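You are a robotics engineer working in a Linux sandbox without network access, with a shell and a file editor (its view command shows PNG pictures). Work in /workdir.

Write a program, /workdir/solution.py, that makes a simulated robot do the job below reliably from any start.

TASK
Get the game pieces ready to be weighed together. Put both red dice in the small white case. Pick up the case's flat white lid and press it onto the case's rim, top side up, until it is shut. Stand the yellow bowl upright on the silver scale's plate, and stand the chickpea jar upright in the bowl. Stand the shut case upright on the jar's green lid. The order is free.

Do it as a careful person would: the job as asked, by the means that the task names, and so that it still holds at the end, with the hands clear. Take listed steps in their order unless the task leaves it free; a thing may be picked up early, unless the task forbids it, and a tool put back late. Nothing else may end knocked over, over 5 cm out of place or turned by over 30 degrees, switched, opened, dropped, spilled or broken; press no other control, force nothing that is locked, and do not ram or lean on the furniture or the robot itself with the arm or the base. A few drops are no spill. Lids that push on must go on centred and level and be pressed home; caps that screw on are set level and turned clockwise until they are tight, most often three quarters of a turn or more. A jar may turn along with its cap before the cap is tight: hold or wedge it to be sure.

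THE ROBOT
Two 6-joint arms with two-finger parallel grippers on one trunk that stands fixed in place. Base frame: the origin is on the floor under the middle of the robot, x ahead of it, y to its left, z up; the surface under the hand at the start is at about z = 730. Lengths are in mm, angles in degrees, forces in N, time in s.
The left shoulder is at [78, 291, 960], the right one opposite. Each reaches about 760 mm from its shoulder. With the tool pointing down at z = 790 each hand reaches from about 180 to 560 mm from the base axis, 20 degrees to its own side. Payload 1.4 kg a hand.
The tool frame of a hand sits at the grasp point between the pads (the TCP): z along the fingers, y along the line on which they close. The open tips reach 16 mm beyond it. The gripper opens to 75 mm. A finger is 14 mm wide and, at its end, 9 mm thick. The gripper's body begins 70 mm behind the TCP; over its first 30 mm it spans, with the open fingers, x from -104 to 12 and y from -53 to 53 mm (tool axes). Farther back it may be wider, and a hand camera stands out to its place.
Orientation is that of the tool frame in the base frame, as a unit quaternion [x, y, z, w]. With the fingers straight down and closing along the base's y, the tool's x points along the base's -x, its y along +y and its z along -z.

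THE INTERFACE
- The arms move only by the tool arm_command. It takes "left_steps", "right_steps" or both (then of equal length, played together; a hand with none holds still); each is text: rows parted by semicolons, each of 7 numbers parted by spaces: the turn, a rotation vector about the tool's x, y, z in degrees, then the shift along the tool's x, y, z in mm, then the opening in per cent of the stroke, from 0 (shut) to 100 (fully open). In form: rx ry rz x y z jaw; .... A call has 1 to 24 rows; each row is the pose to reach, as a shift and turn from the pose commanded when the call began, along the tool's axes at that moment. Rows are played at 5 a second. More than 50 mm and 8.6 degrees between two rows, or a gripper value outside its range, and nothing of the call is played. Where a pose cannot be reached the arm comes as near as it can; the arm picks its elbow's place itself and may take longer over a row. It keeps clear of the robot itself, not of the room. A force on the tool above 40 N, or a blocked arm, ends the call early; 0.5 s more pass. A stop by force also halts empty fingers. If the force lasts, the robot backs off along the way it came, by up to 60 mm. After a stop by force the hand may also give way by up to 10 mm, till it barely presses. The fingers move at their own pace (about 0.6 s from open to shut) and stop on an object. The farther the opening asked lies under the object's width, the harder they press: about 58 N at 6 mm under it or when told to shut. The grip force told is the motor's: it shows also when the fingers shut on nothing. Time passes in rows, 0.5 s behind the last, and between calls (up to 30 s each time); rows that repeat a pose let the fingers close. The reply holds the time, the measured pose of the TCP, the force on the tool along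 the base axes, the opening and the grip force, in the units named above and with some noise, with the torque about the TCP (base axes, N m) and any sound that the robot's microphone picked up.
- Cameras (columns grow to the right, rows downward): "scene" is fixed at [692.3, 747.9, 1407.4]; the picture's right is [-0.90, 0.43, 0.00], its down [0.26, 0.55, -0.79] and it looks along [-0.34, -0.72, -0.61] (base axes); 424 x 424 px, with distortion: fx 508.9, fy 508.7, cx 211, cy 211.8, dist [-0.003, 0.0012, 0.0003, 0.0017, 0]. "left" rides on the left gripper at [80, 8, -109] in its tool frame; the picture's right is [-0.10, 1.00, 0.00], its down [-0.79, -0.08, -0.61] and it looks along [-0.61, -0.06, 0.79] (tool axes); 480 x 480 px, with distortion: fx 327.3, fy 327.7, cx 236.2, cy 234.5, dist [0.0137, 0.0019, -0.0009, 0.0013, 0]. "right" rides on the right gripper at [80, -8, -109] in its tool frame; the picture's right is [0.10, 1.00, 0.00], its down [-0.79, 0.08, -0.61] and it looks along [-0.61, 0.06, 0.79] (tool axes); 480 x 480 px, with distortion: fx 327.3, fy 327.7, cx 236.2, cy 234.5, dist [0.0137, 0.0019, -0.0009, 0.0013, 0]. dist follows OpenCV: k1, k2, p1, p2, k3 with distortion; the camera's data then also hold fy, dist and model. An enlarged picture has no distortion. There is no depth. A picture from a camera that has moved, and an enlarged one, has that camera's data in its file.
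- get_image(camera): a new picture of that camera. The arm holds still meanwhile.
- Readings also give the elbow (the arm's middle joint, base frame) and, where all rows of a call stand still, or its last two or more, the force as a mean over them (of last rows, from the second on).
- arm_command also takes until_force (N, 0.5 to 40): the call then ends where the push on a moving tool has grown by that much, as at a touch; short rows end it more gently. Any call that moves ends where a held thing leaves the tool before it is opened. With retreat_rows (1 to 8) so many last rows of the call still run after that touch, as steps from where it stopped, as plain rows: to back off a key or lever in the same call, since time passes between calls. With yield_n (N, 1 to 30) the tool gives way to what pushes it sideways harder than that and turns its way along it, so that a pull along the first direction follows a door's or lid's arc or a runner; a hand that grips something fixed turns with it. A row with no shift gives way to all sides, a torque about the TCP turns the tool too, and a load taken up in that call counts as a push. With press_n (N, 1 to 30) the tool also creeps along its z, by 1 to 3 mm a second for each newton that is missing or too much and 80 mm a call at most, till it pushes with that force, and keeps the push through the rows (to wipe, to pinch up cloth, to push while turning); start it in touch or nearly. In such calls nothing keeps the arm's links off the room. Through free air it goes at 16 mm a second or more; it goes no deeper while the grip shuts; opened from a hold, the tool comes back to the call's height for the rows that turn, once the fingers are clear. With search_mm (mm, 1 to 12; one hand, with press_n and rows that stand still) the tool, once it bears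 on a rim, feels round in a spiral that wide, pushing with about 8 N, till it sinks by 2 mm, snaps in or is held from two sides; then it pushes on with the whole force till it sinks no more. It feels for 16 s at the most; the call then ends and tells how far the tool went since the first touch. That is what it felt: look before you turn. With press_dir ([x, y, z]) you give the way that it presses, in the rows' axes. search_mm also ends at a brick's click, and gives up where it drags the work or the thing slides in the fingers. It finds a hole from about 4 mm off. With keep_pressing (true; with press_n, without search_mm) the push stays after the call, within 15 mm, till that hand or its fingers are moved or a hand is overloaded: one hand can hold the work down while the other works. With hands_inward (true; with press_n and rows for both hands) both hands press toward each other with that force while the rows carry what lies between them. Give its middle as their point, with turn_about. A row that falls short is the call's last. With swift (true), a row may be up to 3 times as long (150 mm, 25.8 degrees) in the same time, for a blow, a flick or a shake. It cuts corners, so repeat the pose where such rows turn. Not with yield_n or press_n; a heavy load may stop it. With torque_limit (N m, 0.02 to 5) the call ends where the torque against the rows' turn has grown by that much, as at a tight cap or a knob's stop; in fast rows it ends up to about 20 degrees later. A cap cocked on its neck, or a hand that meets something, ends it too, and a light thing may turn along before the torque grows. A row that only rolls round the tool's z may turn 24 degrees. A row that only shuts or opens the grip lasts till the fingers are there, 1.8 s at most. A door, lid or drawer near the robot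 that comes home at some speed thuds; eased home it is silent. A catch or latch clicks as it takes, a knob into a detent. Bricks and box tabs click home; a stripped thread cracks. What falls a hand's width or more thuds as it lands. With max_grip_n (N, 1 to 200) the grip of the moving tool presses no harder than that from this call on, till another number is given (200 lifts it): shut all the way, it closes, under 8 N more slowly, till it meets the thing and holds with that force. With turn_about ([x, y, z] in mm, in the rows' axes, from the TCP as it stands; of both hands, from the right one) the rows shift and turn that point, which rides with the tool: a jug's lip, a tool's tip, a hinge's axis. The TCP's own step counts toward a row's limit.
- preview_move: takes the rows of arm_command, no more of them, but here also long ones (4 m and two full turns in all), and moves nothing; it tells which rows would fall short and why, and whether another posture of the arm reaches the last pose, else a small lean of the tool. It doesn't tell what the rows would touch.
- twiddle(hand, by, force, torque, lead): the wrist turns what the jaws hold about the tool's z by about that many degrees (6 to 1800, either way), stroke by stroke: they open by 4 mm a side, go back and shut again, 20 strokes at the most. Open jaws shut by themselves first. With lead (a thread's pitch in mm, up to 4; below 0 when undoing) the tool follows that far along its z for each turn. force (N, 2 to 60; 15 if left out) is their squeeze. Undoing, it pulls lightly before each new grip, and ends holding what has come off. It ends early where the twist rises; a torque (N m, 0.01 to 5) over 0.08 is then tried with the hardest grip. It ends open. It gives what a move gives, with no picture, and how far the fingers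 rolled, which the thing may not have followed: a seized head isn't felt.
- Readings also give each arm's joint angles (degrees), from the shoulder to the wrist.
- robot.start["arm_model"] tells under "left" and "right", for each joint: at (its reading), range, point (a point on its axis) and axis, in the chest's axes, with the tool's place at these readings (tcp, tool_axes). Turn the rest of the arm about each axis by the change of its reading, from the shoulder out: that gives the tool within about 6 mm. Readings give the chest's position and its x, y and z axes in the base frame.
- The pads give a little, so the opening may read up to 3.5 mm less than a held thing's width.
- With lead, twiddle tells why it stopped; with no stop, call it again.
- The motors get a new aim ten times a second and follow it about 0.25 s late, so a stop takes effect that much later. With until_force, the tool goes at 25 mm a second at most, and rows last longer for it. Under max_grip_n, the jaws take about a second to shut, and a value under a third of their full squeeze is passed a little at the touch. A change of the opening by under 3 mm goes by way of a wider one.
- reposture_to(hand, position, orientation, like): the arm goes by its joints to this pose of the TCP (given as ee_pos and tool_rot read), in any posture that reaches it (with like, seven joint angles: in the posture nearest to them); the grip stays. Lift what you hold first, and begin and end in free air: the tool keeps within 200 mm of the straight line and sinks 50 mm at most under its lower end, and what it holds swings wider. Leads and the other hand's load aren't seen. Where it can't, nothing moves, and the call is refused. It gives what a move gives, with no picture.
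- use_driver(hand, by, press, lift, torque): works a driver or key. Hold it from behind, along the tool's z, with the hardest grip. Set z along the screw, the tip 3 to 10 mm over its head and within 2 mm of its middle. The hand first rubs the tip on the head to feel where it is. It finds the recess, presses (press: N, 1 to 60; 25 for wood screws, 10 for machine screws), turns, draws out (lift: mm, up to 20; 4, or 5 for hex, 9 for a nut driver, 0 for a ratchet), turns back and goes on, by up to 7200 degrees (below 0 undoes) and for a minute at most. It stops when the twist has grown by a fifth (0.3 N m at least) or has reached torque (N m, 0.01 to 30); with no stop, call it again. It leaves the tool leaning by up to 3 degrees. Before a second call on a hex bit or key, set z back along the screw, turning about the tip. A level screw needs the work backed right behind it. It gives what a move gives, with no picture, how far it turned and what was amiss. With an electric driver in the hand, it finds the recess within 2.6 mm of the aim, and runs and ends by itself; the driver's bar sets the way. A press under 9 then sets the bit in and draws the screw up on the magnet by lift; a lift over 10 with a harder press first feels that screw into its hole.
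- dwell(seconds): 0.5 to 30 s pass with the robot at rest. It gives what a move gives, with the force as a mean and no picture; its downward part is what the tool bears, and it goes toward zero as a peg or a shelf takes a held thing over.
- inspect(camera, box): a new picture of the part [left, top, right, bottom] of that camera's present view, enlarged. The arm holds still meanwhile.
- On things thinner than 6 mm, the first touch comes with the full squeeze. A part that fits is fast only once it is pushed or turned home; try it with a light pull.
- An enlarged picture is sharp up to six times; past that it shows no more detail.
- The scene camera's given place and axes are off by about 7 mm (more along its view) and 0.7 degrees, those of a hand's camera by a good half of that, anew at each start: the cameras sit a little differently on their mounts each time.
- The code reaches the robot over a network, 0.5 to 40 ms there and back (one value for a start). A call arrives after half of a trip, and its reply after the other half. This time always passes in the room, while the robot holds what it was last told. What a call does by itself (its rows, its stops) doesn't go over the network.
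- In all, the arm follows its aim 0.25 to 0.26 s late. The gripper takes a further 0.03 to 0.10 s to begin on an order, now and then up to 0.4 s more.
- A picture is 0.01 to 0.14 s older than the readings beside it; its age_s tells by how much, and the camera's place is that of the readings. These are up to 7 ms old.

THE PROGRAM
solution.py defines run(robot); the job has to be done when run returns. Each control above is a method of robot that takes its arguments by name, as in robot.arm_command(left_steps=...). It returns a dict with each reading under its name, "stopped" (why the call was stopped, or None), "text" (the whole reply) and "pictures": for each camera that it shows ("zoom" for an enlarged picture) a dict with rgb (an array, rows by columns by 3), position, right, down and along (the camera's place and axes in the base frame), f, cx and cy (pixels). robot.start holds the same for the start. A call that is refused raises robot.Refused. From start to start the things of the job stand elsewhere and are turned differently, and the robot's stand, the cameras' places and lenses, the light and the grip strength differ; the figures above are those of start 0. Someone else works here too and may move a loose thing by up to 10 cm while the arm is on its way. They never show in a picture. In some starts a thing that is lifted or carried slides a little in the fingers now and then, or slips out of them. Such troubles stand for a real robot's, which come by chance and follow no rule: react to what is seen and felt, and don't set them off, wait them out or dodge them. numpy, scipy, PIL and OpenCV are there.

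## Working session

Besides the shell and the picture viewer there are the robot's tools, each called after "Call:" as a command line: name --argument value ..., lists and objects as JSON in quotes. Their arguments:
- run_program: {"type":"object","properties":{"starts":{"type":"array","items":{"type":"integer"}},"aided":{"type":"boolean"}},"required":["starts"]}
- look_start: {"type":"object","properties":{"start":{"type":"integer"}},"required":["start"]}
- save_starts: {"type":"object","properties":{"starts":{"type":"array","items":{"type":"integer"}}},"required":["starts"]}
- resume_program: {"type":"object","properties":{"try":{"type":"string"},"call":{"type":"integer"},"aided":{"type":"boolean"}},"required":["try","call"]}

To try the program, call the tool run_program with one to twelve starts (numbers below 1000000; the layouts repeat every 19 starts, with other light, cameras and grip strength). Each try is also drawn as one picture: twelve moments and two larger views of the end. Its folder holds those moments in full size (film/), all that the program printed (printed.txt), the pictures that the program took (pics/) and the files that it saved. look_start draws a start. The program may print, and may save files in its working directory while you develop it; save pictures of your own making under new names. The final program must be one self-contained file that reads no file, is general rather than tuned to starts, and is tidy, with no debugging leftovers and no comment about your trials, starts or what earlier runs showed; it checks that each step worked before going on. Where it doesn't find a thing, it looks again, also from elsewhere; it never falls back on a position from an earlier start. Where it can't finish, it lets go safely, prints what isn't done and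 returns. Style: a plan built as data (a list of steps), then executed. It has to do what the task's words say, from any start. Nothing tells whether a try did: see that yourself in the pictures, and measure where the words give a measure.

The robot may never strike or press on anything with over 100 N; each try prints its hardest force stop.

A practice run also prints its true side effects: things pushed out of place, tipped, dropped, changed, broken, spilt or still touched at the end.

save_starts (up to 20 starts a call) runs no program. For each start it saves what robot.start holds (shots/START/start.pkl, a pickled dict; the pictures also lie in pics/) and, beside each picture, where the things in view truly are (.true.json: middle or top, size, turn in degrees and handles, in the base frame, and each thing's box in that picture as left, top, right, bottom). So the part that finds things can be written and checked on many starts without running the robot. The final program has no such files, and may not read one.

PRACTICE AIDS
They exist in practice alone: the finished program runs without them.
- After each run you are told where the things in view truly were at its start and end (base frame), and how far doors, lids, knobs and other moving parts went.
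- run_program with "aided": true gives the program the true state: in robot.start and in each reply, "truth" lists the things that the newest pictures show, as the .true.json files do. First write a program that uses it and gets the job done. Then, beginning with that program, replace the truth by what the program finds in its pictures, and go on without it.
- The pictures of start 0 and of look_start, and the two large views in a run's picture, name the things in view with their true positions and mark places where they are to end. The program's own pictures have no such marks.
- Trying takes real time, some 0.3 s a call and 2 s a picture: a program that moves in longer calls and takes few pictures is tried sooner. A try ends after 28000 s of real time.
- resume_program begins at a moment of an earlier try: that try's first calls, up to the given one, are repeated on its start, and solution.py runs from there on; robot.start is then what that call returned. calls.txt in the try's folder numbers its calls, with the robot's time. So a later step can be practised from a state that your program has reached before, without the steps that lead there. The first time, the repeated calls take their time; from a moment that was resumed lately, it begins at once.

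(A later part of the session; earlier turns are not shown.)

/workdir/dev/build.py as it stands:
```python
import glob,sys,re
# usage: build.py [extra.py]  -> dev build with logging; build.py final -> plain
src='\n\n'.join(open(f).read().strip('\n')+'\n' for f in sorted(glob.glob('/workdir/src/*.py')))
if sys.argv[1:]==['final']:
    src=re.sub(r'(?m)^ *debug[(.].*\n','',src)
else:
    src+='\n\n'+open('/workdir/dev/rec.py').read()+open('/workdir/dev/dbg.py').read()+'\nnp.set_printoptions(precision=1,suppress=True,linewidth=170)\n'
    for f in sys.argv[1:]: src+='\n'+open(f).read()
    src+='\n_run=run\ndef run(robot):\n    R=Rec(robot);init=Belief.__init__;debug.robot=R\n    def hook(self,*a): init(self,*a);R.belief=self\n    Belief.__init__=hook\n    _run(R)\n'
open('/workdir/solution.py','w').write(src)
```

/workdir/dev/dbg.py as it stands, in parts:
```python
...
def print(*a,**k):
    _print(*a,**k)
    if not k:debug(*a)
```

Call:
run_program --starts '[78,170,82,83,136,135,158,167,56,132,151,164]' --aided true

```text
start 78: the program ran to its end; ended at 211 s after 156 calls; force stops 0; side effects: none; picture: runs/036_start78/film.png
truly, at the start (base frame, mm): dice middle [378.0, -119.0, 738.0], turned 159.0 degrees; small case middle [324.0, -57.0, 765.0], turned 17.0 degrees; dice middle [279.0, 55.0, 738.0], turned 111.0 degrees; bowl middle [453.0, -367.0, 758.0], turned 41.0 degrees; kitchen scale pan top [572.0, -145.0, 748.0], turned -135.0 degrees; chickpea jar middle [462.0, 138.0, 784.0], turned 108.0 degrees; chickpea jar lid middle [462.0, 138.0, 834.0], turned 108.0 degrees; small case lid middle [426.0, 30.0, 735.0], turned -135.0 degrees; kitchen scale tare button middle [460.0, -110.0, 749.0], slid to -0.0 (shut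 0.0, open 2.0); kitchen scale middle [559.0, -132.0, 739.0], turned -135.0 degrees
truly, at the end (base frame, mm): dice middle [378.0, -119.0, 738.0], turned 159.0 degrees; small case middle [324.0, -52.0, 765.0], turned 14.0 degrees; dice middle [279.0, 55.0, 738.0], turned 111.0 degrees; bowl middle [453.0, -367.0, 758.0], turned 41.0 degrees; kitchen scale pan top [572.0, -145.0, 748.0], turned -135.0 degrees; chickpea jar middle [462.0, 138.0, 784.0], turned 108.0 degrees; chickpea jar lid middle [462.0, 138.0, 834.0], turned 108.0 degrees; small case lid middle [324.0, -52.0, 800.0], turned -163.0 degrees; kitchen scale tare button middle [460.0, -110.0, 749.0], slid to -0.0 (shut 0.0, open 2.0)
truly, parts that move: kitchen scale tare button slides from 0 (shut) to 2 (open) mm: -0 at the start, -0 to -0 on the way, -0 at the end
press the lid onto the case
  trouble: the lid is not where it was
press the lid onto the case
  trouble: the lid needed another grip
press the lid onto the case
the job is done

start 170: the program ran to its end; ended at 178 s after 139 calls; force stops 0; side effects: none; picture: runs/036_start170/film.png
truly, at the start (base frame, mm): dice middle [383.0, 57.0, 738.0], turned -177.0 degrees; small case middle [418.0, -2.0, 765.0], turned 14.0 degrees; dice middle [537.0, 180.0, 738.0], turned 132.0 degrees; bowl middle [580.0, -249.0, 758.0], turned -112.0 degrees; kitchen scale pan top [736.0, -51.0, 748.0], turned -135.0 degrees; chickpea jar middle [778.0, 279.0, 784.0], turned 139.0 degrees; chickpea jar lid middle [778.0, 279.0, 834.0], turned 139.0 degrees; small case lid middle [590.0, 124.0, 735.0], turned -135.0 degrees; kitchen scale tare button middle [624.0, -17.0, 749.0], slid to -0.0 (shut 0.0, open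 2.0)
truly, at the end (base frame, mm): dice middle [383.0, 57.0, 738.0], turned -177.0 degrees; small case middle [418.0, -3.0, 765.0], turned 14.0 degrees; dice middle [537.0, 180.0, 738.0], turned 132.0 degrees; bowl middle [580.0, -249.0, 758.0], turned -112.0 degrees; kitchen scale pan top [736.0, -51.0, 748.0], turned -135.0 degrees; chickpea jar middle [778.0, 279.0, 784.0], turned 139.0 degrees; chickpea jar lid middle [778.0, 279.0, 834.0], turned 139.0 degrees
truly, parts that move: kitchen scale tare button slides from 0 (shut) to 2 (open) mm: -0 at the start, -0 to -0 on the way, -0 at the end
press the lid onto the case
  trouble: the lid needed another grip
press the lid onto the case
the job is done

start 82: the program ran to its end; ended at 178 s after 136 calls; force stops 0; side effects: none; picture: runs/036_start82/film.png
truly, at the start (base frame, mm): dice middle [190.0, -87.0, 738.0], turned -41.0 degrees; small case middle [389.0, 81.0, 765.0], turned -140.0 degrees; dice middle [399.0, 11.0, 738.0], turned 19.0 degrees; bowl middle [372.0, -329.0, 758.0], turned 151.0 degrees; kitchen scale pan top [598.0, -132.0, 748.0], turned -135.0 degrees; chickpea jar middle [547.0, 154.0, 784.0], turned 177.0 degrees; chickpea jar lid middle [547.0, 154.0, 834.0], turned 177.0 degrees; kitchen scale tare button middle [485.0, -97.0, 749.0], slid to -0.0 (shut 0.0, open 2.0); small case lid middle [452.0, 43.0, 735.0], turned -135.0 degrees; kitchen scale middle [585.0, -119.0, 739.0], turned -135.0 degrees
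truly, at the end (base frame, mm): dice middle [190.0, -87.0, 738.0], turned -41.0 degrees; small case middle [389.0, 81.0, 765.0], turned -140.0 degrees; dice middle [399.0, 11.0, 738.0], turned 19.0 degrees; bowl middle [372.0, -329.0, 758.0], turned 151.0 degrees; kitchen scale pan top [598.0, -132.0, 748.0], turned -135.0 degrees; chickpea jar middle [547.0, 154.0, 784.0], turned 177.0 degrees; chickpea jar lid middle [547.0, 154.0, 834.0], turned 177.0 degrees; small case lid middle [389.0, 81.0, 800.0], turned -139.0 degrees
truly, parts that move: kitchen scale tare button slides from 0 (shut) to 2 (open) mm: -0 at the start, -0 to -0 on the way, -0 at the end
press the lid onto the case
  trouble: the lid needed another grip
press the lid onto the case
the job is done

start 83: the program ran to its end; ended at 118 s after 90 calls; force stops 0; side effects: none; picture: runs/036_start83/film.png
truly, at the start (base frame, mm): dice middle [215.0, -120.0, 738.0], turned -105.0 degrees; small case middle [346.0, -30.0, 765.0], turned 20.0 degrees; dice middle [373.0, 45.0, 738.0], turned -160.0 degrees; bowl middle [383.0, -261.0, 758.0], turned 111.0 degrees; kitchen scale pan top [567.0, -102.0, 748.0], turned -135.0 degrees; chickpea jar middle [632.0, 83.0, 784.0], turned -111.0 degrees; chickpea jar lid middle [632.0, 83.0, 834.0], turned -111.0 degrees; small case lid middle [421.0, 74.0, 735.0], turned -135.0 degrees; kitchen scale tare button middle [455.0, -67.0, 749.0], slid to -0.0 (shut 0.0, open 2.0); kitchen scale middle [554.0, -89.0, 739.0], turned -135.0 degrees
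truly, at the end (base frame, mm): dice middle [215.0, -120.0, 738.0], turned -105.0 degrees; small case middle [346.0, -30.0, 765.0], turned 20.0 degrees; dice middle [373.0, 45.0, 738.0], turned -160.0 degrees; bowl middle [383.0, -261.0, 758.0], turned 111.0 degrees; kitchen scale pan top [567.0, -102.0, 748.0], turned -135.0 degrees; chickpea jar middle [632.0, 83.0, 784.0], turned -111.0 degrees; chickpea jar lid middle [632.0, 83.0, 834.0], turned -111.0 degrees
truly, parts that move: kitchen scale tare button slides from 0 (shut) to 2 (open) mm: -0 at the start, -0 to -0 on the way, -0 at the end
press the lid onto the case
the job is done

start 136: the program ran to its end; ended at 109 s after 81 calls; force stops 0; side effects: none; picture: runs/036_start136/film.png
truly, at the start (base frame, mm): dice middle [430.0, -49.0, 738.0], turned -94.0 degrees; small case middle [387.0, -28.0, 765.0], turned 31.0 degrees; dice middle [542.0, 229.0, 738.0], turned -114.0 degrees; bowl middle [528.0, -289.0, 758.0], turned -14.0 degrees; kitchen scale pan top [680.0, -37.0, 748.0], turned -135.0 degrees; chickpea jar middle [759.0, 218.0, 784.0], turned 116.0 degrees; chickpea jar lid middle [759.0, 218.0, 834.0], turned 116.0 degrees; small case lid middle [535.0, 139.0, 735.0], turned -135.0 degrees; kitchen scale tare button middle [568.0, -2.0, 749.0], slid to -0.0 (shut 0.0, open 2.0)
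truly, at the end (base frame, mm): dice middle [430.0, -49.0, 738.0], turned -94.0 degrees; small case middle [384.0, -27.0, 765.0], turned 29.0 degrees; dice middle [542.0, 229.0, 738.0], turned -114.0 degrees; bowl middle [528.0, -289.0, 758.0], turned -14.0 degrees; kitchen scale pan top [680.0, -37.0, 748.0], turned -135.0 degrees; chickpea jar middle [759.0, 218.0, 784.0], turned 116.0 degrees; chickpea jar lid middle [759.0, 218.0, 834.0], turned 116.0 degrees
truly, parts that move: kitchen scale tare button slides from 0 (shut) to 2 (open) mm: -0 at the start, -0 to -0 on the way, -0 at the end
press the lid onto the case
the job is done

start 135: the program ran to its end; ended at 172 s after 138 calls; force stops 0; side effects: none; picture: runs/036_start135/film.png
truly, at the start (base frame, mm): dice middle [378.0, -119.0, 738.0], turned 159.0 degrees; small case middle [324.0, -57.0, 765.0], turned 17.0 degrees; dice middle [279.0, 55.0, 738.0], turned 111.0 degrees; bowl middle [453.0, -367.0, 758.0], turned 41.0 degrees; kitchen scale pan top [572.0, -145.0, 748.0], turned -135.0 degrees; chickpea jar middle [462.0, 138.0, 784.0], turned 108.0 degrees; chickpea jar lid middle [462.0, 138.0, 834.0], turned 108.0 degrees; kitchen scale tare button middle [460.0, -110.0, 749.0], slid to -0.0 (shut 0.0, open 2.0); small case lid middle [426.0, 30.0, 735.0], turned -135.0 degrees; kitchen scale middle [559.0, -132.0, 739.0], turned -135.0 degrees
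truly, at the end (base frame, mm): dice middle [378.0, -119.0, 738.0], turned 159.0 degrees; small case middle [325.0, -56.0, 765.0], turned 17.0 degrees; dice middle [279.0, 55.0, 738.0], turned 111.0 degrees; bowl middle [453.0, -367.0, 758.0], turned 41.0 degrees; kitchen scale pan top [572.0, -145.0, 748.0], turned -135.0 degrees; chickpea jar middle [462.0, 138.0, 784.0], turned 108.0 degrees; chickpea jar lid middle [462.0, 138.0, 834.0], turned 108.0 degrees; small case lid middle [325.0, -56.0, 800.0], turned -162.0 degrees
truly, parts that move: kitchen scale tare button slides from 0 (shut) to 2 (open) mm: -0 at the start, -0 to -0 on the way, -0 at the end
press the lid onto the case
  trouble: the lid needed another grip
press the lid onto the case
the job is done

start 158: the program ran to its end; ended at 192 s after 148 calls; force stops 0; side effects: none; picture: runs/036_start158/film.png
truly, at the start (base frame, mm): dice middle [190.0, -87.0, 738.0], turned -41.0 degrees; small case middle [389.0, 81.0, 765.0], turned -140.0 degrees; dice middle [399.0, 11.0, 738.0], turned 19.0 degrees; bowl middle [372.0, -329.0, 758.0], turned 151.0 degrees; kitchen scale pan top [598.0, -132.0, 748.0], turned -135.0 degrees; chickpea jar middle [547.0, 154.0, 784.0], turned 177.0 degrees; chickpea jar lid middle [547.0, 154.0, 834.0], turned 177.0 degrees; small case lid middle [452.0, 43.0, 735.0], turned -135.0 degrees; kitchen scale tare button middle [485.0, -97.0, 749.0], slid to -0.0 (shut 0.0, open 2.0); kitchen scale middle [585.0, -119.0, 739.0], turned -135.0 degrees
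truly, at the end (base frame, mm): dice middle [190.0, -87.0, 738.0], turned -41.0 degrees; small case middle [389.0, 81.0, 765.0], turned -140.0 degrees; dice middle [399.0, 11.0, 738.0], turned 19.0 degrees; bowl middle [372.0, -329.0, 758.0], turned 151.0 degrees; kitchen scale pan top [598.0, -132.0, 748.0], turned -135.0 degrees; chickpea jar middle [547.0, 154.0, 784.0], turned 177.0 degrees; chickpea jar lid middle [547.0, 154.0, 834.0], turned 177.0 degrees; small case lid middle [389.0, 81.0, 800.0], turned -140.0 degrees
truly, parts that move: kitchen scale tare button slides from 0 (shut) to 2 (open) mm: -0 at the start, -0 to -0 on the way, -0 at the end
press the lid onto the case
  trouble: the lid needed another grip
press the lid onto the case
the job is done

start 167: the program ran to its end; ended at 115 s after 81 calls; force stops 0; side effects: none; picture: runs/036_start167/film.png
truly, at the start (base frame, mm): dice middle [379.0, 20.0, 738.0], turned -128.0 degrees; small case middle [402.0, -32.0, 765.0], turned -120.0 degrees; dice middle [477.0, 54.0, 738.0], turned 9.0 degrees; bowl middle [472.0, -193.0, 758.0], turned -79.0 degrees; kitchen scale pan top [690.0, -27.0, 748.0], turned -135.0 degrees; chickpea jar middle [551.0, 292.0, 784.0], turned -26.0 degrees; chickpea jar lid middle [551.0, 292.0, 834.0], turned -26.0 degrees; small case lid middle [544.0, 149.0, 735.0], turned -135.0 degrees; kitchen scale tare button middle [578.0, 8.0, 749.0], slid to -0.0 (shut 0.0, open 2.0)
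truly, at the end (base frame, mm): dice middle [379.0, 20.0, 738.0], turned -128.0 degrees; small case middle [403.0, -32.0, 765.0], turned -120.0 degrees; dice middle [477.0, 54.0, 738.0], turned 9.0 degrees; bowl middle [472.0, -193.0, 758.0], turned -79.0 degrees; kitchen scale pan top [690.0, -27.0, 748.0], turned -135.0 degrees; chickpea jar middle [551.0, 292.0, 784.0], turned -26.0 degrees; chickpea jar lid middle [551.0, 292.0, 834.0], turned -26.0 degrees
truly, parts that move: kitchen scale tare button slides from 0 (shut) to 2 (open) mm: -0 at the start, -0 to -0 on the way, -0 at the end
press the lid onto the case
the job is done

start 56: the program ran to its end; ended at 189 s after 151 calls; force stops 0; side effects: none; picture: runs/036_start56/film.png
truly, at the start (base frame, mm): dice middle [383.0, 57.0, 738.0], turned -177.0 degrees; small case middle [418.0, -2.0, 765.0], turned 14.0 degrees; dice middle [537.0, 180.0, 738.0], turned 132.0 degrees; bowl middle [580.0, -249.0, 758.0], turned -112.0 degrees; kitchen scale pan top [736.0, -51.0, 748.0], turned -135.0 degrees; chickpea jar middle [778.0, 279.0, 784.0], turned 139.0 degrees; chickpea jar lid middle [778.0, 279.0, 834.0], turned 139.0 degrees; small case lid middle [590.0, 124.0, 735.0], turned -135.0 degrees
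truly, at the end (base frame, mm): dice middle [383.0, 57.0, 738.0], turned -177.0 degrees; small case middle [418.0, -1.0, 765.0], turned 14.0 degrees; dice middle [537.0, 180.0, 738.0], turned 132.0 degrees; bowl middle [580.0, -249.0, 758.0], turned -112.0 degrees; kitchen scale pan top [736.0, -51.0, 748.0], turned -135.0 degrees; chickpea jar middle [778.0, 279.0, 784.0], turned 139.0 degrees; chickpea jar lid middle [778.0, 279.0, 834.0], turned 139.0 degrees
truly, parts that move: kitchen scale tare button slides from 0 (shut) to 2 (open) mm: -0 at the start, -0 to -0 on the way, -0 at the end
press the lid onto the case
  trouble: the lid needed another grip
press the lid onto the case
the job is done

start 132: the program ran to its end; ended at 161 s after 128 calls; force stops 0; side effects: none; picture: runs/036_start132/film.png
truly, at the start (base frame, mm): dice middle [383.0, 57.0, 738.0], turned -178.0 degrees; small case middle [418.0, -2.0, 765.0], turned 14.0 degrees; dice middle [537.0, 180.0, 738.0], turned 132.0 degrees; bowl middle [580.0, -249.0, 758.0], turned -112.0 degrees; kitchen scale pan top [736.0, -52.0, 748.0], turned -135.0 degrees; chickpea jar middle [778.0, 279.0, 784.0], turned 139.0 degrees; chickpea jar lid middle [778.0, 279.0, 834.0], turned 138.0 degrees; small case lid middle [590.0, 124.0, 735.0], turned -135.0 degrees; kitchen scale tare button middle [624.0, -17.0, 749.0], slid to -0.0 (shut 0.0, open 2.0)
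truly, at the end (base frame, mm): dice middle [383.0, 57.0, 738.0], turned -178.0 degrees; small case middle [417.0, -2.0, 765.0], turned 14.0 degrees; dice middle [482.0, 168.0, 738.0], turned 134.0 degrees; bowl middle [580.0, -249.0, 758.0], turned -112.0 degrees; kitchen scale pan top [736.0, -52.0, 748.0], turned -135.0 degrees; chickpea jar middle [778.0, 279.0, 784.0], turned 139.0 degrees; chickpea jar lid middle [778.0, 279.0, 834.0], turned 138.0 degrees
truly, parts that move: kitchen scale tare button slides from 0 (shut) to 2 (open) mm: -0 at the start, -0 to -0 on the way, -0 at the end
press the lid onto the case
  trouble: the lid needed another grip
press the lid onto the case
the job is done

start 151: the program ran to its end; ended at 211 s after 161 calls; force stops 0; side effects: none; picture: runs/036_start151/film.png
truly, at the start (base frame, mm): dice middle [383.0, 57.0, 738.0], turned -177.0 degrees; small case middle [418.0, -2.0, 765.0], turned 14.0 degrees; dice middle [537.0, 180.0, 738.0], turned 132.0 degrees; bowl middle [580.0, -249.0, 758.0], turned -112.0 degrees; kitchen scale pan top [736.0, -51.0, 748.0], turned -135.0 degrees; chickpea jar middle [778.0, 279.0, 784.0], turned 139.0 degrees; chickpea jar lid middle [778.0, 279.0, 834.0], turned 139.0 degrees; kitchen scale tare button middle [624.0, -17.0, 749.0], slid to -0.0 (shut 0.0, open 2.0)
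truly, at the end (base frame, mm): dice middle [383.0, 57.0, 738.0], turned -177.0 degrees; small case middle [422.0, -2.0, 765.0], turned 13.0 degrees; dice middle [537.0, 180.0, 738.0], turned 132.0 degrees; bowl middle [580.0, -249.0, 758.0], turned -112.0 degrees; kitchen scale pan top [736.0, -51.0, 748.0], turned -135.0 degrees; chickpea jar middle [778.0, 279.0, 784.0], turned 139.0 degrees; chickpea jar lid middle [778.0, 279.0, 834.0], turned 139.0 degrees
truly, parts that move: kitchen scale tare button slides from 0 (shut) to 2 (open) mm: -0 at the start, -0 to -0 on the way, -0 at the end
press the lid onto the case
  trouble: the lid needed another grip
press the lid onto the case
the job is done

start 164: the program ran to its end; ended at 113 s after 90 calls; force stops 0; side effects: none; picture: runs/036_start164/film.png
truly, at the start (base frame, mm): dice middle [380.0, -38.0, 738.0], turned 73.0 degrees; small case middle [351.0, -100.0, 765.0], turned -133.0 degrees; dice middle [320.0, -47.0, 738.0], turned -143.0 degrees; bowl middle [395.0, -247.0, 758.0], turned -40.0 degrees; kitchen scale pan top [569.0, -148.0, 748.0], turned -135.0 degrees; chickpea jar middle [597.0, 223.0, 784.0], turned -114.0 degrees; chickpea jar lid middle [597.0, 223.0, 834.0], turned -115.0 degrees; small case lid middle [423.0, 27.0, 735.0], turned -135.0 degrees; kitchen scale tare button middle [456.0, -114.0, 749.0], slid to -0.0 (shut 0.0, open 2.0); kitchen scale middle [556.0, -136.0, 739.0], turned -135.0 degrees
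truly, at the end (base frame, mm): dice middle [380.0, -38.0, 738.0], turned 73.0 degrees; small case middle [352.0, -101.0, 765.0], turned -132.0 degrees; dice middle [320.0, -47.0, 738.0], turned -143.0 degrees; bowl middle [395.0, -247.0, 758.0], turned -40.0 degrees; kitchen scale pan top [569.0, -148.0, 748.0], turned -135.0 degrees; chickpea jar middle [597.0, 223.0, 784.0], turned -114.0 degrees; chickpea jar lid middle [597.0, 223.0, 834.0], turned -115.0 degrees; small case lid middle [352.0, -101.0, 800.0], turned -132.0 degrees; kitchen scale tare button middle [456.0, -114.0, 749.0], slid to -0.0 (shut 0.0, open 2.0)
truly, parts that move: kitchen scale tare button slides from 0 (shut) to 2 (open) mm: -0 at the start, -0 to -0 on the way, -0 at the end
press the lid onto the case
the job is done
```

```bash
cd /workdir; for s in 78 170 82 83 136 135 158 167 56 132 151 164; do echo "== $s"; grep -E "pick lid|rocked|TRUTH case.*lid" runs/036_start$s/debug.txt | python3 -c "
import sys,re,numpy as np
for l in sys.stdin:
    if 'TRUTH' in l:
        e=[np.array(x.split(),float) for x in re.findall(r'err \[(.*?)\]',l)];t=re.findall(r'tilt (\S+)',l);y=re.findall(r'yaw (\S+)',l)
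        if len(e)==2:a=np.radians(float(y[0]));d=e[1]-e[0];print('    rel along %.1f across %.1f z %.1f'%(d[0]*np.cos(a)+d[1]*np.sin(a),-d[0]*np.sin(a)+d[1]*np.cos(a),d[2]),'tilt',t[1],'yaw',(float(y[1])-float(y[0])+90)%180-90,end='')
    else:print(l.rstrip()[:70])
"; done
```

```text
== 78
pick lid right [487.5  41.2 748.8  93.3  -0.   14.   -0. ]
pick lid left [452.4 -36.8 748.3  -8.   -0.   22.   -0. ]
pick lid right [494.8  36.4 748.8   9.5  -0.   14.   -0. ]
    rel along -0.9 across 1.3 z 0.3 tilt 1 yaw 0.0   rocked 2.9 [0. 0. 0.] pivot 0.6
== 170
pick lid left [558.7 -18.1 748.6 -27.2  -0.   -2.    0. ]
pick lid left [483.8 -30.  748.3  30.1  -0.   22.   -0. ]
    rel along 1.4 across -0.1 z -0.9 tilt 1 yaw 0.0   rocked 0.5 [0. 0. 0.] pivot 1.4
== 82
pick lid left [463.4 -33.5 748.3 -10.9   0.   22.    0. ]
pick lid right [495.3  37.3 748.8 -37.3  -0.   14.   -0. ]
    rel along 0.0 across -0.4 z 0.7 tilt 0 yaw 1.0   rocked 0.4 [0. 0. 0.] pivot 1.0
== 83
pick lid right [517.   46.  748.8  -0.7   0.   14.    0. ]
    rel along 1.4 across -0.2 z 0.0 tilt 1 yaw 0.0   rocked 0.7 [0. 0. 0.] pivot 0.8
== 136
pick lid left [504.  -19.9 748.3  65.   -0.   22.   -0. ]
    rel along 1.1 across -0.7 z -1.3 tilt 1 yaw 0.0   rocked 1.5 [0. 0. 0.] pivot 1.4
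== 135
pick lid left [453.9 -36.  747.5  -9.1   0.   30.    0. ]
pick lid right [495.9  37.3 748.8 -37.3   0.   14.    0. ]
    rel along 0.2 across -0.2 z -0.2 tilt 1 yaw 1.0   rocked 0.0 [0. 0. 0.] pivot 0.4
== 158
pick lid left [469.8 -33.1 748.3 -11.2   0.   22.    0. ]
pick lid right [485.1  35.2 748.8 -35.2  -0.   14.   -0. ]
    rel along -0.4 across -0.0 z -0.2 tilt 1 yaw 1.0   rocked -1.2 [0. 0. 0.] pivot 0.5
== 167
pick lid left [510.4 -17.9 748.3  62.7  -0.   22.   -0. ]
    rel along 0.4 across -1.3 z 0.2 tilt 1 yaw 0.0   rocked 1.4 [0. 0. 0.] pivot 1.1
== 56
pick lid left [554.8 -18.  748.6 -26.6  -0.   -2.    0. ]
pick lid left [481.4 -30.  748.3  30.   -0.   22.   -0. ]
    rel along 0.3 across -0.1 z -0.2 tilt 0 yaw 0.0   rocked 0.6 [0. 0. 0.] pivot 1.0
== 132
pick lid left [553.8 -18.2 748.9 -26.8   0.    6.    0. ]
pick lid left [479.6 -29.9 748.3  29.1   0.   22.    0. ]
    rel along 2.3 across 0.7 z -0.2 tilt 1 yaw 0.0   rocked 1.1 [0. 0. 0.] pivot 0.5
== 151
pick lid left [554.2 -18.1 748.6 -26.6   0.   -2.   -0. ]
pick lid left [482.2 -30.  748.3  30.   -0.   22.    0. ]
    rel along 1.5 across 0.1 z -1.4 tilt 1 yaw 0.0   rocked -1.0 [0. 0. 0.] pivot 1.0
== 164
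pick lid right [483.1  41.9 748.3   3.1  -0.   22.   -0. ]
    rel along -1.2 across -0.8 z -0.9 tilt 1 yaw 0.0   rocked 0.1 [0. 0. 0.] pivot 2.1
```

```bash
cd /workdir; rm -rf /tmp/src_e20; cp -r src /tmp/src_e20; python3 dev/build.py; python3 -m py_compile solution.py; cat dev/dg.sh
```

```text
#!/bin/bash
# dg.sh run [from-regex] [lines]
grep -v "^found\|search .*-0\.[0-9]*/[01]\.[0-9]/-1$" /workdir/runs/$1/debug.txt | awk -v p="${2:-put the}" '$0~p{f=1} f' | cut -c1-175 | head -${3:-70}
```

Call:
run_program --starts '[175,176,177,178,179,180,181,182,183,184,185,186]'

```text
start 175: the program ran to its end; ended at 385 s after 288 calls; force stops 0; side effects: none; picture: runs/037_start175/film.png
truly, at the start (base frame, mm): dice middle [317.0, -65.0, 738.0], turned 2.0 degrees; small case middle [418.0, -25.0, 765.0], turned 77.0 degrees; dice middle [284.0, -26.0, 738.0], turned -169.0 degrees; bowl middle [448.0, -189.0, 758.0], turned -21.0 degrees; kitchen scale pan top [629.0, -88.0, 748.0], turned -135.0 degrees; chickpea jar middle [664.0, 285.0, 784.0], turned -85.0 degrees; chickpea jar lid middle [664.0, 285.0, 834.0], turned -85.0 degrees; small case lid middle [484.0, 88.0, 735.0], turned -135.0 degrees; kitchen scale tare button middle [517.0, -53.0, 749.0], slid to -0.0 (shut 0.0, open 2.0); kitchen scale middle [617.0, -75.0, 739.0], turned -135.0 degrees
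truly, at the end (base frame, mm): small case middle [638.0, -88.0, 902.0], turned 15.0 degrees; bowl middle [630.0, -88.0, 776.0], turned 27.0 degrees; kitchen scale pan top [629.0, -88.0, 748.0], turned -135.0 degrees; chickpea jar middle [633.0, -90.0, 809.0], turned -122.0 degrees; chickpea jar lid middle [633.0, -90.0, 859.0], turned -122.0 degrees
truly, parts that move: kitchen scale tare button slides from 0 (shut) to 2 (open) mm: -0 at the start, -0 to -0 on the way, -0 at the end
put the first die in the case
put the second die in the case
press the lid onto the case
stand the bowl on the scale
stand the jar in the bowl
stand the case on the jar
the job is done

start 176: the program ran to its end; ended at 359 s after 284 calls; force stops 0; side effects: none; picture: runs/037_start176/film.png
truly, at the start (base frame, mm): dice middle [422.0, -190.0, 738.0], turned 121.0 degrees; small case middle [509.0, -198.0, 765.0], turned 179.0 degrees; dice middle [303.0, -24.0, 738.0], turned 161.0 degrees; bowl middle [627.0, -306.0, 758.0], turned 179.0 degrees; kitchen scale pan top [657.0, -15.0, 748.0], turned -90.0 degrees; chickpea jar middle [525.0, 255.0, 784.0], turned 5.0 degrees; chickpea jar lid middle [525.0, 255.0, 834.0], turned 5.0 degrees; small case lid middle [430.0, 6.0, 735.0], turned -90.0 degrees; kitchen scale tare button middle [553.0, -70.0, 749.0], slid to -0.0 (shut 0.0, open 2.0)
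truly, at the end (base frame, mm): small case middle [659.0, -14.0, 902.0], turned -148.0 degrees; bowl middle [660.0, -15.0, 776.0], turned 164.0 degrees; kitchen scale pan top [657.0, -15.0, 748.0], turned -90.0 degrees; chickpea jar middle [664.0, -15.0, 809.0], turned -10.0 degrees; chickpea jar lid middle [664.0, -15.0, 859.0], turned -10.0 degrees
truly, parts that move: kitchen scale tare button slides from 0 (shut) to 2 (open) mm: -0 at the start, -0 to -0 on the way, -0 at the end
put the first die in the case
put the second die in the case
press the lid onto the case
stand the bowl on the scale
stand the jar in the bowl
stand the case on the jar
the job is done

start 177: the program ran to its end; ended at 492 s after 383 calls; force stops 0; side effects: none; picture: runs/037_start177/film.png
truly, at the start (base frame, mm): dice middle [190.0, -87.0, 738.0], turned -42.0 degrees; small case middle [389.0, 81.0, 765.0], turned -140.0 degrees; dice middle [399.0, 11.0, 738.0], turned 19.0 degrees; bowl middle [372.0, -330.0, 758.0], turned 151.0 degrees; kitchen scale pan top [598.0, -132.0, 748.0], turned -135.0 degrees; chickpea jar middle [547.0, 154.0, 784.0], turned 177.0 degrees; chickpea jar lid middle [547.0, 154.0, 834.0], turned 177.0 degrees; small case lid middle [452.0, 43.0, 735.0], turned -135.0 degrees; kitchen scale tare button middle [485.0, -98.0, 749.0], slid to -0.0 (shut 0.0, open 2.0)
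truly, at the end (base frame, mm): small case middle [596.0, -131.0, 902.0], turned -166.0 degrees; bowl middle [595.0, -132.0, 776.0], turned 144.0 degrees; kitchen scale pan top [598.0, -132.0, 748.0], turned -135.0 degrees; chickpea jar middle [597.0, -130.0, 809.0], turned 152.0 degrees; chickpea jar lid middle [597.0, -130.0, 859.0], turned 152.0 degrees
truly, parts that move: kitchen scale tare button slides from 0 (shut) to 2 (open) mm: -0 at the start, -0 to -0 on the way, -0 at the end
put the first die in the case
put the second die in the case
press the lid onto the case
  trouble: the lid needed another grip
press the lid onto the case
stand the bowl on the scale
  trouble: the bowl is not where it was
stand the bowl on the scale
stand the jar in the bowl
stand the case on the jar
the job is done

start 178: the program ran to its end; ended at 351 s after 281 calls; force stops 0; side effects: none; picture: runs/037_start178/film.png
truly, at the start (base frame, mm): dice middle [215.0, -120.0, 738.0], turned -105.0 degrees; small case middle [346.0, -30.0, 765.0], turned 20.0 degrees; dice middle [373.0, 45.0, 738.0], turned -160.0 degrees; bowl middle [383.0, -261.0, 758.0], turned 111.0 degrees; kitchen scale pan top [567.0, -102.0, 748.0], turned -135.0 degrees; chickpea jar middle [632.0, 83.0, 784.0], turned -111.0 degrees; chickpea jar lid middle [632.0, 83.0, 834.0], turned -111.0 degrees; small case lid middle [421.0, 74.0, 735.0], turned -135.0 degrees; kitchen scale tare button middle [455.0, -67.0, 749.0], slid to -0.0 (shut 0.0, open 2.0); kitchen scale middle [554.0, -89.0, 739.0], turned -135.0 degrees
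truly, at the end (base frame, mm): small case middle [570.0, -100.0, 902.0], turned 16.0 degrees; dice middle [577.0, -96.0, 894.0], turned -134.0 degrees; bowl middle [568.0, -101.0, 776.0], turned 165.0 degrees; kitchen scale pan top [567.0, -102.0, 748.0], turned -135.0 degrees; chickpea jar middle [572.0, -100.0, 809.0], turned -118.0 degrees; chickpea jar lid middle [572.0, -100.0, 859.0], turned -118.0 degrees
truly, parts that move: kitchen scale tare button slides from 0 (shut) to 2 (open) mm: -0 at the start, -0 to -0 on the way, -0 at the end
put the first die in the case
put the second die in the case
press the lid onto the case
stand the bowl on the scale
stand the jar in the bowl
stand the case on the jar
the job is done

start 179: the program ran to its end; ended at 369 s after 261 calls; force stops 0; side effects: none; picture: runs/037_start179/film.png
truly, at the start (base frame, mm): dice middle [251.0, -331.0, 738.0], turned 46.0 degrees; small case middle [399.0, -258.0, 765.0], turned 172.0 degrees; dice middle [364.0, -326.0, 738.0], turned -130.0 degrees; bowl middle [284.0, -533.0, 758.0], turned -66.0 degrees; kitchen scale pan top [485.0, -507.0, 748.0], turned -180.0 degrees; chickpea jar middle [678.0, -184.0, 784.0], turned 93.0 degrees; chickpea jar lid middle [678.0, -184.0, 834.0], turned 93.0 degrees; kitchen scale tare button middle [430.0, -403.0, 749.0], slid to -0.0 (shut 0.0, open 2.0); small case lid middle [506.0, -280.0, 735.0], turned -180.0 degrees; kitchen scale middle [485.0, -489.0, 739.0], turned -180.0 degrees
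truly, at the end (base frame, mm): small case middle [490.0, -507.0, 902.0], turned 158.0 degrees; bowl middle [486.0, -505.0, 776.0], turned -46.0 degrees; kitchen scale pan top [485.0, -507.0, 748.0], turned -180.0 degrees; chickpea jar middle [489.0, -506.0, 809.0], turned 51.0 degrees; chickpea jar lid middle [489.0, -506.0, 859.0], turned 51.0 degrees; small case lid middle [490.0, -507.0, 937.0], turned 158.0 degrees; kitchen scale tare button middle [430.0, -403.0, 749.0], slid to -0.0 (shut 0.0, open 2.0); kitchen scale middle [485.0, -489.0, 739.0], turned -180.0 degrees
truly, parts that move: kitchen scale tare button slides from 0 (shut) to 2 (open) mm: -0 at the start, -0 to -0 on the way, -0 at the end
put the first die in the case
put the second die in the case
press the lid onto the case
stand the bowl on the scale
stand the jar in the bowl
stand the case on the jar
the job is done

start 180: the program ran to its end; ended at 377 s after 289 calls; force stops 0; side effects: none; picture: runs/037_start180/film.png
truly, at the start (base frame, mm): dice middle [377.0, -160.0, 738.0], turned -32.0 degrees; small case middle [467.0, -202.0, 765.0], turned -20.0 degrees; dice middle [533.0, -185.0, 738.0], turned -41.0 degrees; bowl middle [188.0, -518.0, 758.0], turned -77.0 degrees; kitchen scale pan top [539.0, -507.0, 748.0], turned -180.0 degrees; chickpea jar middle [716.0, -175.0, 784.0], turned 64.0 degrees; chickpea jar lid middle [716.0, -175.0, 834.0], turned 64.0 degrees; kitchen scale tare button middle [484.0, -403.0, 749.0], slid to -0.0 (shut 0.0, open 2.0); small case lid middle [560.0, -280.0, 735.0], turned -180.0 degrees; kitchen scale middle [539.0, -489.0, 739.0], turned -180.0 degrees
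truly, at the end (base frame, mm): small case middle [545.0, -508.0, 902.0], turned -24.0 degrees; bowl middle [542.0, -508.0, 776.0], turned 9.0 degrees; kitchen scale pan top [539.0, -507.0, 748.0], turned -180.0 degrees; chickpea jar middle [544.0, -509.0, 809.0], turned 21.0 degrees; chickpea jar lid middle [544.0, -509.0, 859.0], turned 21.0 degrees; small case lid middle [545.0, -508.0, 937.0], turned 157.0 degrees; kitchen scale tare button middle [484.0, -403.0, 749.0], slid to -0.0 (shut 0.0, open 2.0); kitchen scale middle [539.0, -489.0, 739.0], turned -180.0 degrees
truly, parts that move: kitchen scale tare button slides from 0 (shut) to 2 (open) mm: -0 at the start, -0 to -0 on the way, -0 at the end
put the first die in the case
put the second die in the case
press the lid onto the case
stand the bowl on the scale
  trouble: the bowl is not where it was
stand the bowl on the scale
stand the jar in the bowl
stand the case on the jar
the job is done

start 181: the program ran to its end; ended at 345 s after 271 calls; force stops 0; side effects: none; picture: runs/037_start181/film.png
truly, at the start (base frame, mm): dice middle [362.0, -39.0, 738.0], turned -152.0 degrees; small case middle [409.0, -171.0, 765.0], turned 26.0 degrees; dice middle [278.0, -121.0, 738.0], turned -131.0 degrees; bowl middle [649.0, -185.0, 758.0], turned 8.0 degrees; kitchen scale pan top [607.0, 3.0, 748.0], turned -90.0 degrees; chickpea jar middle [472.0, 169.0, 784.0], turned -74.0 degrees; chickpea jar lid middle [472.0, 169.0, 834.0], turned -74.0 degrees; small case lid middle [380.0, 24.0, 735.0], turned -90.0 degrees; kitchen scale tare button middle [503.0, -52.0, 749.0], slid to -0.0 (shut 0.0, open 2.0); kitchen scale middle [589.0, 3.0, 739.0], turned -90.0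 degrees
truly, at the end (base frame, mm): small case middle [604.0, -5.0, 902.0], turned 31.0 degrees; bowl middle [604.0, 2.0, 776.0], turned 15.0 degrees; kitchen scale pan top [607.0, 3.0, 748.0], turned -90.0 degrees; chickpea jar middle [606.0, -1.0, 809.0], turned -84.0 degrees; chickpea jar lid middle [606.0, -1.0, 859.0], turned -84.0 degrees
truly, parts that move: kitchen scale tare button slides from 0 (shut) to 2 (open) mm: -0 at the start, -0 to -0 on the way, -0 at the end
put the first die in the case
put the second die in the case
press the lid onto the case
stand the bowl on the scale
stand the jar in the bowl
stand the case on the jar
the job is done

start 182: the program ran to its end; ended at 366 s after 287 calls; force stops 0; side effects: none; picture: runs/037_start182/film.png
truly, at the start (base frame, mm): dice middle [413.0, -124.0, 738.0], turned 162.0 degrees; small case middle [363.0, -148.0, 765.0], turned -40.0 degrees; dice middle [340.0, -25.0, 738.0], turned -100.0 degrees; bowl middle [415.0, -385.0, 758.0], turned -93.0 degrees; kitchen scale pan top [648.0, -183.0, 748.0], turned -135.0 degrees; chickpea jar middle [473.0, 93.0, 784.0], turned -125.0 degrees; chickpea jar lid middle [473.0, 93.0, 834.0], turned -125.0 degrees; small case lid middle [503.0, -8.0, 735.0], turned -135.0 degrees; kitchen scale tare button middle [536.0, -148.0, 749.0], slid to -0.0 (shut 0.0, open 2.0); kitchen scale middle [636.0, -170.0, 739.0], turned -135.0 degrees
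truly, at the end (base frame, mm): dice middle [650.0, -190.0, 878.0], turned -160.0 degrees; small case middle [651.0, -181.0, 902.0], turned -82.0 degrees; dice middle [649.0, -171.0, 878.0], turned -168.0 degrees; bowl middle [649.0, -179.0, 776.0], turned 7.0 degrees; kitchen scale pan top [648.0, -183.0, 748.0], turned -135.0 degrees; chickpea jar middle [649.0, -181.0, 809.0], turned -159.0 degrees; chickpea jar lid middle [649.0, -181.0, 859.0], turned -159.0 degrees
truly, parts that move: kitchen scale tare button slides from 0 (shut) to 2 (open) mm: -0 at the start, -0 to -0 on the way, -0 at the end
put the first die in the case
put the second die in the case
press the lid onto the case
stand the bowl on the scale
stand the jar in the bowl
stand the case on the jar
the job is done

start 183: the program ran to its end; ended at 391 s after 303 calls; force stops 0; side effects: none; picture: runs/037_start183/film.png
truly, at the start (base frame, mm): dice middle [380.0, -38.0, 738.0], turned 73.0 degrees; small case middle [351.0, -100.0, 765.0], turned -133.0 degrees; dice middle [320.0, -47.0, 738.0], turned -143.0 degrees; bowl middle [395.0, -247.0, 758.0], turned -40.0 degrees; kitchen scale pan top [569.0, -148.0, 748.0], turned -135.0 degrees; chickpea jar middle [597.0, 224.0, 784.0], turned -114.0 degrees; chickpea jar lid middle [597.0, 224.0, 834.0], turned -114.0 degrees; kitchen scale tare button middle [456.0, -114.0, 749.0], slid to -0.0 (shut 0.0, open 2.0); small case lid middle [423.0, 27.0, 735.0], turned -135.0 degrees; kitchen scale middle [556.0, -136.0, 739.0], turned -135.0 degrees
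truly, at the end (base frame, mm): small case middle [576.0, -145.0, 902.0], turned -166.0 degrees; bowl middle [573.0, -144.0, 776.0], turned -38.0 degrees; kitchen scale pan top [569.0, -148.0, 748.0], turned -135.0 degrees; chickpea jar middle [576.0, -146.0, 809.0], turned -143.0 degrees; chickpea jar lid middle [576.0, -146.0, 859.0], turned -143.0 degrees; small case lid middle [576.0, -145.0, 937.0], turned -166.0 degrees; kitchen scale tare button middle [456.0, -114.0, 749.0], slid to -0.0 (shut 0.0, open 2.0)
truly, parts that move: kitchen scale tare button slides from 0 (shut) to 2 (open) mm: -0 at the start, -0 to -0 on the way, -0 at the end
put the first die in the case
put the second die in the case
press the lid onto the case
stand the bowl on the scale
stand the jar in the bowl
stand the case on the jar
the job is done

start 184: the program ran to its end; ended at 394 s after 311 calls; force stops 0; side effects: none; picture: runs/037_start184/film.png
truly, at the start (base frame, mm): dice middle [569.0, 93.0, 738.0], turned -67.0 degrees; small case middle [489.0, 23.0, 765.0], turned -127.0 degrees; dice middle [523.0, 300.0, 738.0], turned 150.0 degrees; bowl middle [390.0, -171.0, 758.0], turned -62.0 degrees; kitchen scale pan top [724.0, 7.0, 748.0], turned -135.0 degrees; chickpea jar middle [742.0, 325.0, 784.0], turned 96.0 degrees; chickpea jar lid middle [742.0, 325.0, 834.0], turned 96.0 degrees; small case lid middle [578.0, 182.0, 735.0], turned -135.0 degrees; kitchen scale tare button middle [612.0, 42.0, 749.0], slid to -0.0 (shut 0.0, open 2.0)
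truly, at the end (base frame, mm): small case middle [699.0, 17.0, 902.0], turned -116.0 degrees; bowl middle [695.0, 20.0, 776.0], turned -27.0 degrees; kitchen scale pan top [724.0, 7.0, 748.0], turned -135.0 degrees; chickpea jar middle [699.0, 20.0, 809.0], turned 71.0 degrees; chickpea jar lid middle [699.0, 20.0, 859.0], turned 71.0 degrees
truly, parts that move: kitchen scale tare button slides from 0 (shut) to 2 (open) mm: -0 at the start, -0 to -0 on the way, -0 at the end
put the first die in the case
put the second die in the case
press the lid onto the case
stand the bowl on the scale
stand the jar in the bowl
stand the case on the jar
the job is done

start 185: the program ran to its end; ended at 410 s after 316 calls; force stops 0; side effects: none; picture: runs/037_start185/film.png
truly, at the start (base frame, mm): dice middle [472.0, -109.0, 738.0], turned -103.0 degrees; small case middle [417.0, 17.0, 765.0], turned 37.0 degrees; dice middle [394.0, 77.0, 738.0], turned -127.0 degrees; bowl middle [453.0, -311.0, 758.0], turned 130.0 degrees; kitchen scale pan top [712.0, -176.0, 748.0], turned -135.0 degrees; chickpea jar middle [626.0, 121.0, 784.0], turned 90.0 degrees; chickpea jar lid middle [626.0, 121.0, 834.0], turned 90.0 degrees; kitchen scale tare button middle [600.0, -141.0, 749.0], slid to -0.0 (shut 0.0, open 2.0); small case lid middle [566.0, -1.0, 735.0], turned -135.0 degrees
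truly, at the end (base frame, mm): small case middle [722.0, -171.0, 902.0], turned 14.0 degrees; bowl middle [713.0, -174.0, 776.0], turned -180.0 degrees; kitchen scale pan top [712.0, -176.0, 748.0], turned -135.0 degrees; chickpea jar middle [716.0, -172.0, 809.0], turned 63.0 degrees; chickpea jar lid middle [716.0, -172.0, 859.0], turned 63.0 degrees
truly, parts that move: kitchen scale tare button slides from 0 (shut) to 2 (open) mm: -0 at the start, -0 to -0 on the way, -0 at the end
put the first die in the case
put the second die in the case
press the lid onto the case
stand the bowl on the scale
stand the jar in the bowl
stand the case on the jar
the job is done

start 186: the program ran to its end; ended at 412 s after 307 calls; force stops 0; side effects: none; picture: runs/037_start186/film.png
truly, at the start (base frame, mm): dice middle [379.0, 20.0, 738.0], turned -128.0 degrees; small case middle [402.0, -32.0, 765.0], turned -120.0 degrees; dice middle [477.0, 54.0, 738.0], turned 9.0 degrees; bowl middle [472.0, -193.0, 758.0], turned -79.0 degrees; kitchen scale pan top [690.0, -27.0, 748.0], turned -135.0 degrees; chickpea jar middle [551.0, 292.0, 784.0], turned -26.0 degrees; chickpea jar lid middle [551.0, 292.0, 834.0], turned -26.0 degrees; small case lid middle [544.0, 149.0, 735.0], turned -135.0 degrees; kitchen scale tare button middle [578.0, 8.0, 749.0], slid to -0.0 (shut 0.0, open 2.0)
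truly, at the end (base frame, mm): small case middle [684.0, -33.0, 902.0], turned -156.0 degrees; bowl middle [681.0, -34.0, 776.0], turned -90.0 degrees; chickpea jar middle [680.0, -30.0, 809.0], turned -48.0 degrees; chickpea jar lid middle [680.0, -30.0, 859.0], turned -48.0 degrees
truly, parts that move: kitchen scale tare button slides from 0 (shut) to 2 (open) mm: -0 at the start, -0 to -0 on the way, -0 at the end
put the first die in the case
  trouble: the die 1 is not where it was
put the first die in the case
put the second die in the case
press the lid onto the case
stand the bowl on the scale
stand the jar in the bowl
stand the case on the jar
the job is done
```

```bash
cd /workdir; for s in 177 180; do echo == $s; grep -E "^found bowl|trouble|pick bowl" runs/037_start$s/debug.txt | cut -c1-120; done; echo; grep -E "^found die|trouble" runs/037_start186/debug.txt; echo; for s in $(seq 175 186); do echo -n "$s:$(grep -c rocked runs/037_start$s/debug.txt) "; done; grep -l ODD runs/037*/debug.txt; grep -h "  stands" runs/037*/debug.txt | tr -s ' ' | tr '\n' ';'
```

```text
== 177
found bowl scene [ 379.9 -323.8  730. ] 
  trouble: the lid needed another grip
pick bowl right [295.1   5.8 780.6   8.4 -16.6  29.8  -4.5]
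  trouble: the bowl is not where it was
found bowl right [ 444.6 -376.6  730. ] 
pick bowl right [375.4 -20.8 780.6  -8.   16.6  29.8   4.5]
== 180
found bowl scene [ 195.1 -513.2  730. ] 
pick bowl right [239.6 -44.  780.6  -0.  -16.6  29.8  -4.5]
  trouble: the bowl is not where it was
found bowl scene [ 117.3 -532.7  730. ] 
pick bowl right [247.7 -60.8 780.6 -16.4 -16.6  29.8  -4.5]

found die 1 scene [385.6  18.4 730. ] 
found die 2 scene [483.6  52.2 730. ] 
  trouble: the die 1 is not where it was
found die 1 left [376.4  88.3 730. ] 

175:2 176:1 177:2 178:1 179:1 180:1 181:1 182:1 183:2 184:2 185:2 186:1  stands [-0.2 1.6 -1.3] 0.4; stands [ 0.5 -3.5 0.6] 0.8; stands [3.1 3.5 1. ] 0.5; stands [-0.3 5.6 0.7] 1.2; stands [4.9 1. 0.3] 1.4; stands [-3.7 -0.1 1. ] 0.6; stands [-1.3 -0.1 1. ] 0.0; stands [2.1 0.1 0.3] 0.9; stands [-0.7 -1.9 0.8] 0.2; stands [-0.3 1.5 0.3] 0.4; stands [ 3.4 -2.4 -1.1] 0.2; stands [-1.7 -0.2 0.7] 0.4; stands [ 0.1 -0.8 -1.1] 0.5; stands [ 2.8 -1.9 0.7] 0.5; stands [ 1.5 -0.9 0.9] 0.8; stands [-1.6 1.9 -0.1] 0.8; stands [-1.5 -2.1 -0.5] 0.9; stands [1.4 0.5 0.9] 0.7; stands [ 2. -2.1 0. ] 0.5; stands [ 1.3 -3.3 1.1] 0.4; stands [-1.1 -4.5 1.2] 0.2; stands [-1.4 -0.9 -1.6] 0.3; stands [-1.5 0.2 1.5] 0.2; stands [1.4 1.8 0.4] 0.4; stands [-2.2 0.5 0.2] 0.6; stands [ 2.1 -1.2 0.1] 1.3; stands [-0.6 0.6 1. ] 0.2; stands [-2.2 2.5 0.3] 0.7; stands [ 2.9 -3.3 1. ] 1.2; stands [1.2 0.3 2.9] 0.5; stands [-4.4 1.4 0.4] 0.2; stands [ 5.3 -3.2 0.8] 2.3; stands [5.5 4.5 0.1] 0.2; stands [-2.4 1.1 0.6] 0.5; stands [-1.7 2.3 1.3] 1.3; stands [ 6. -0.4 1.4] 1.1;
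```

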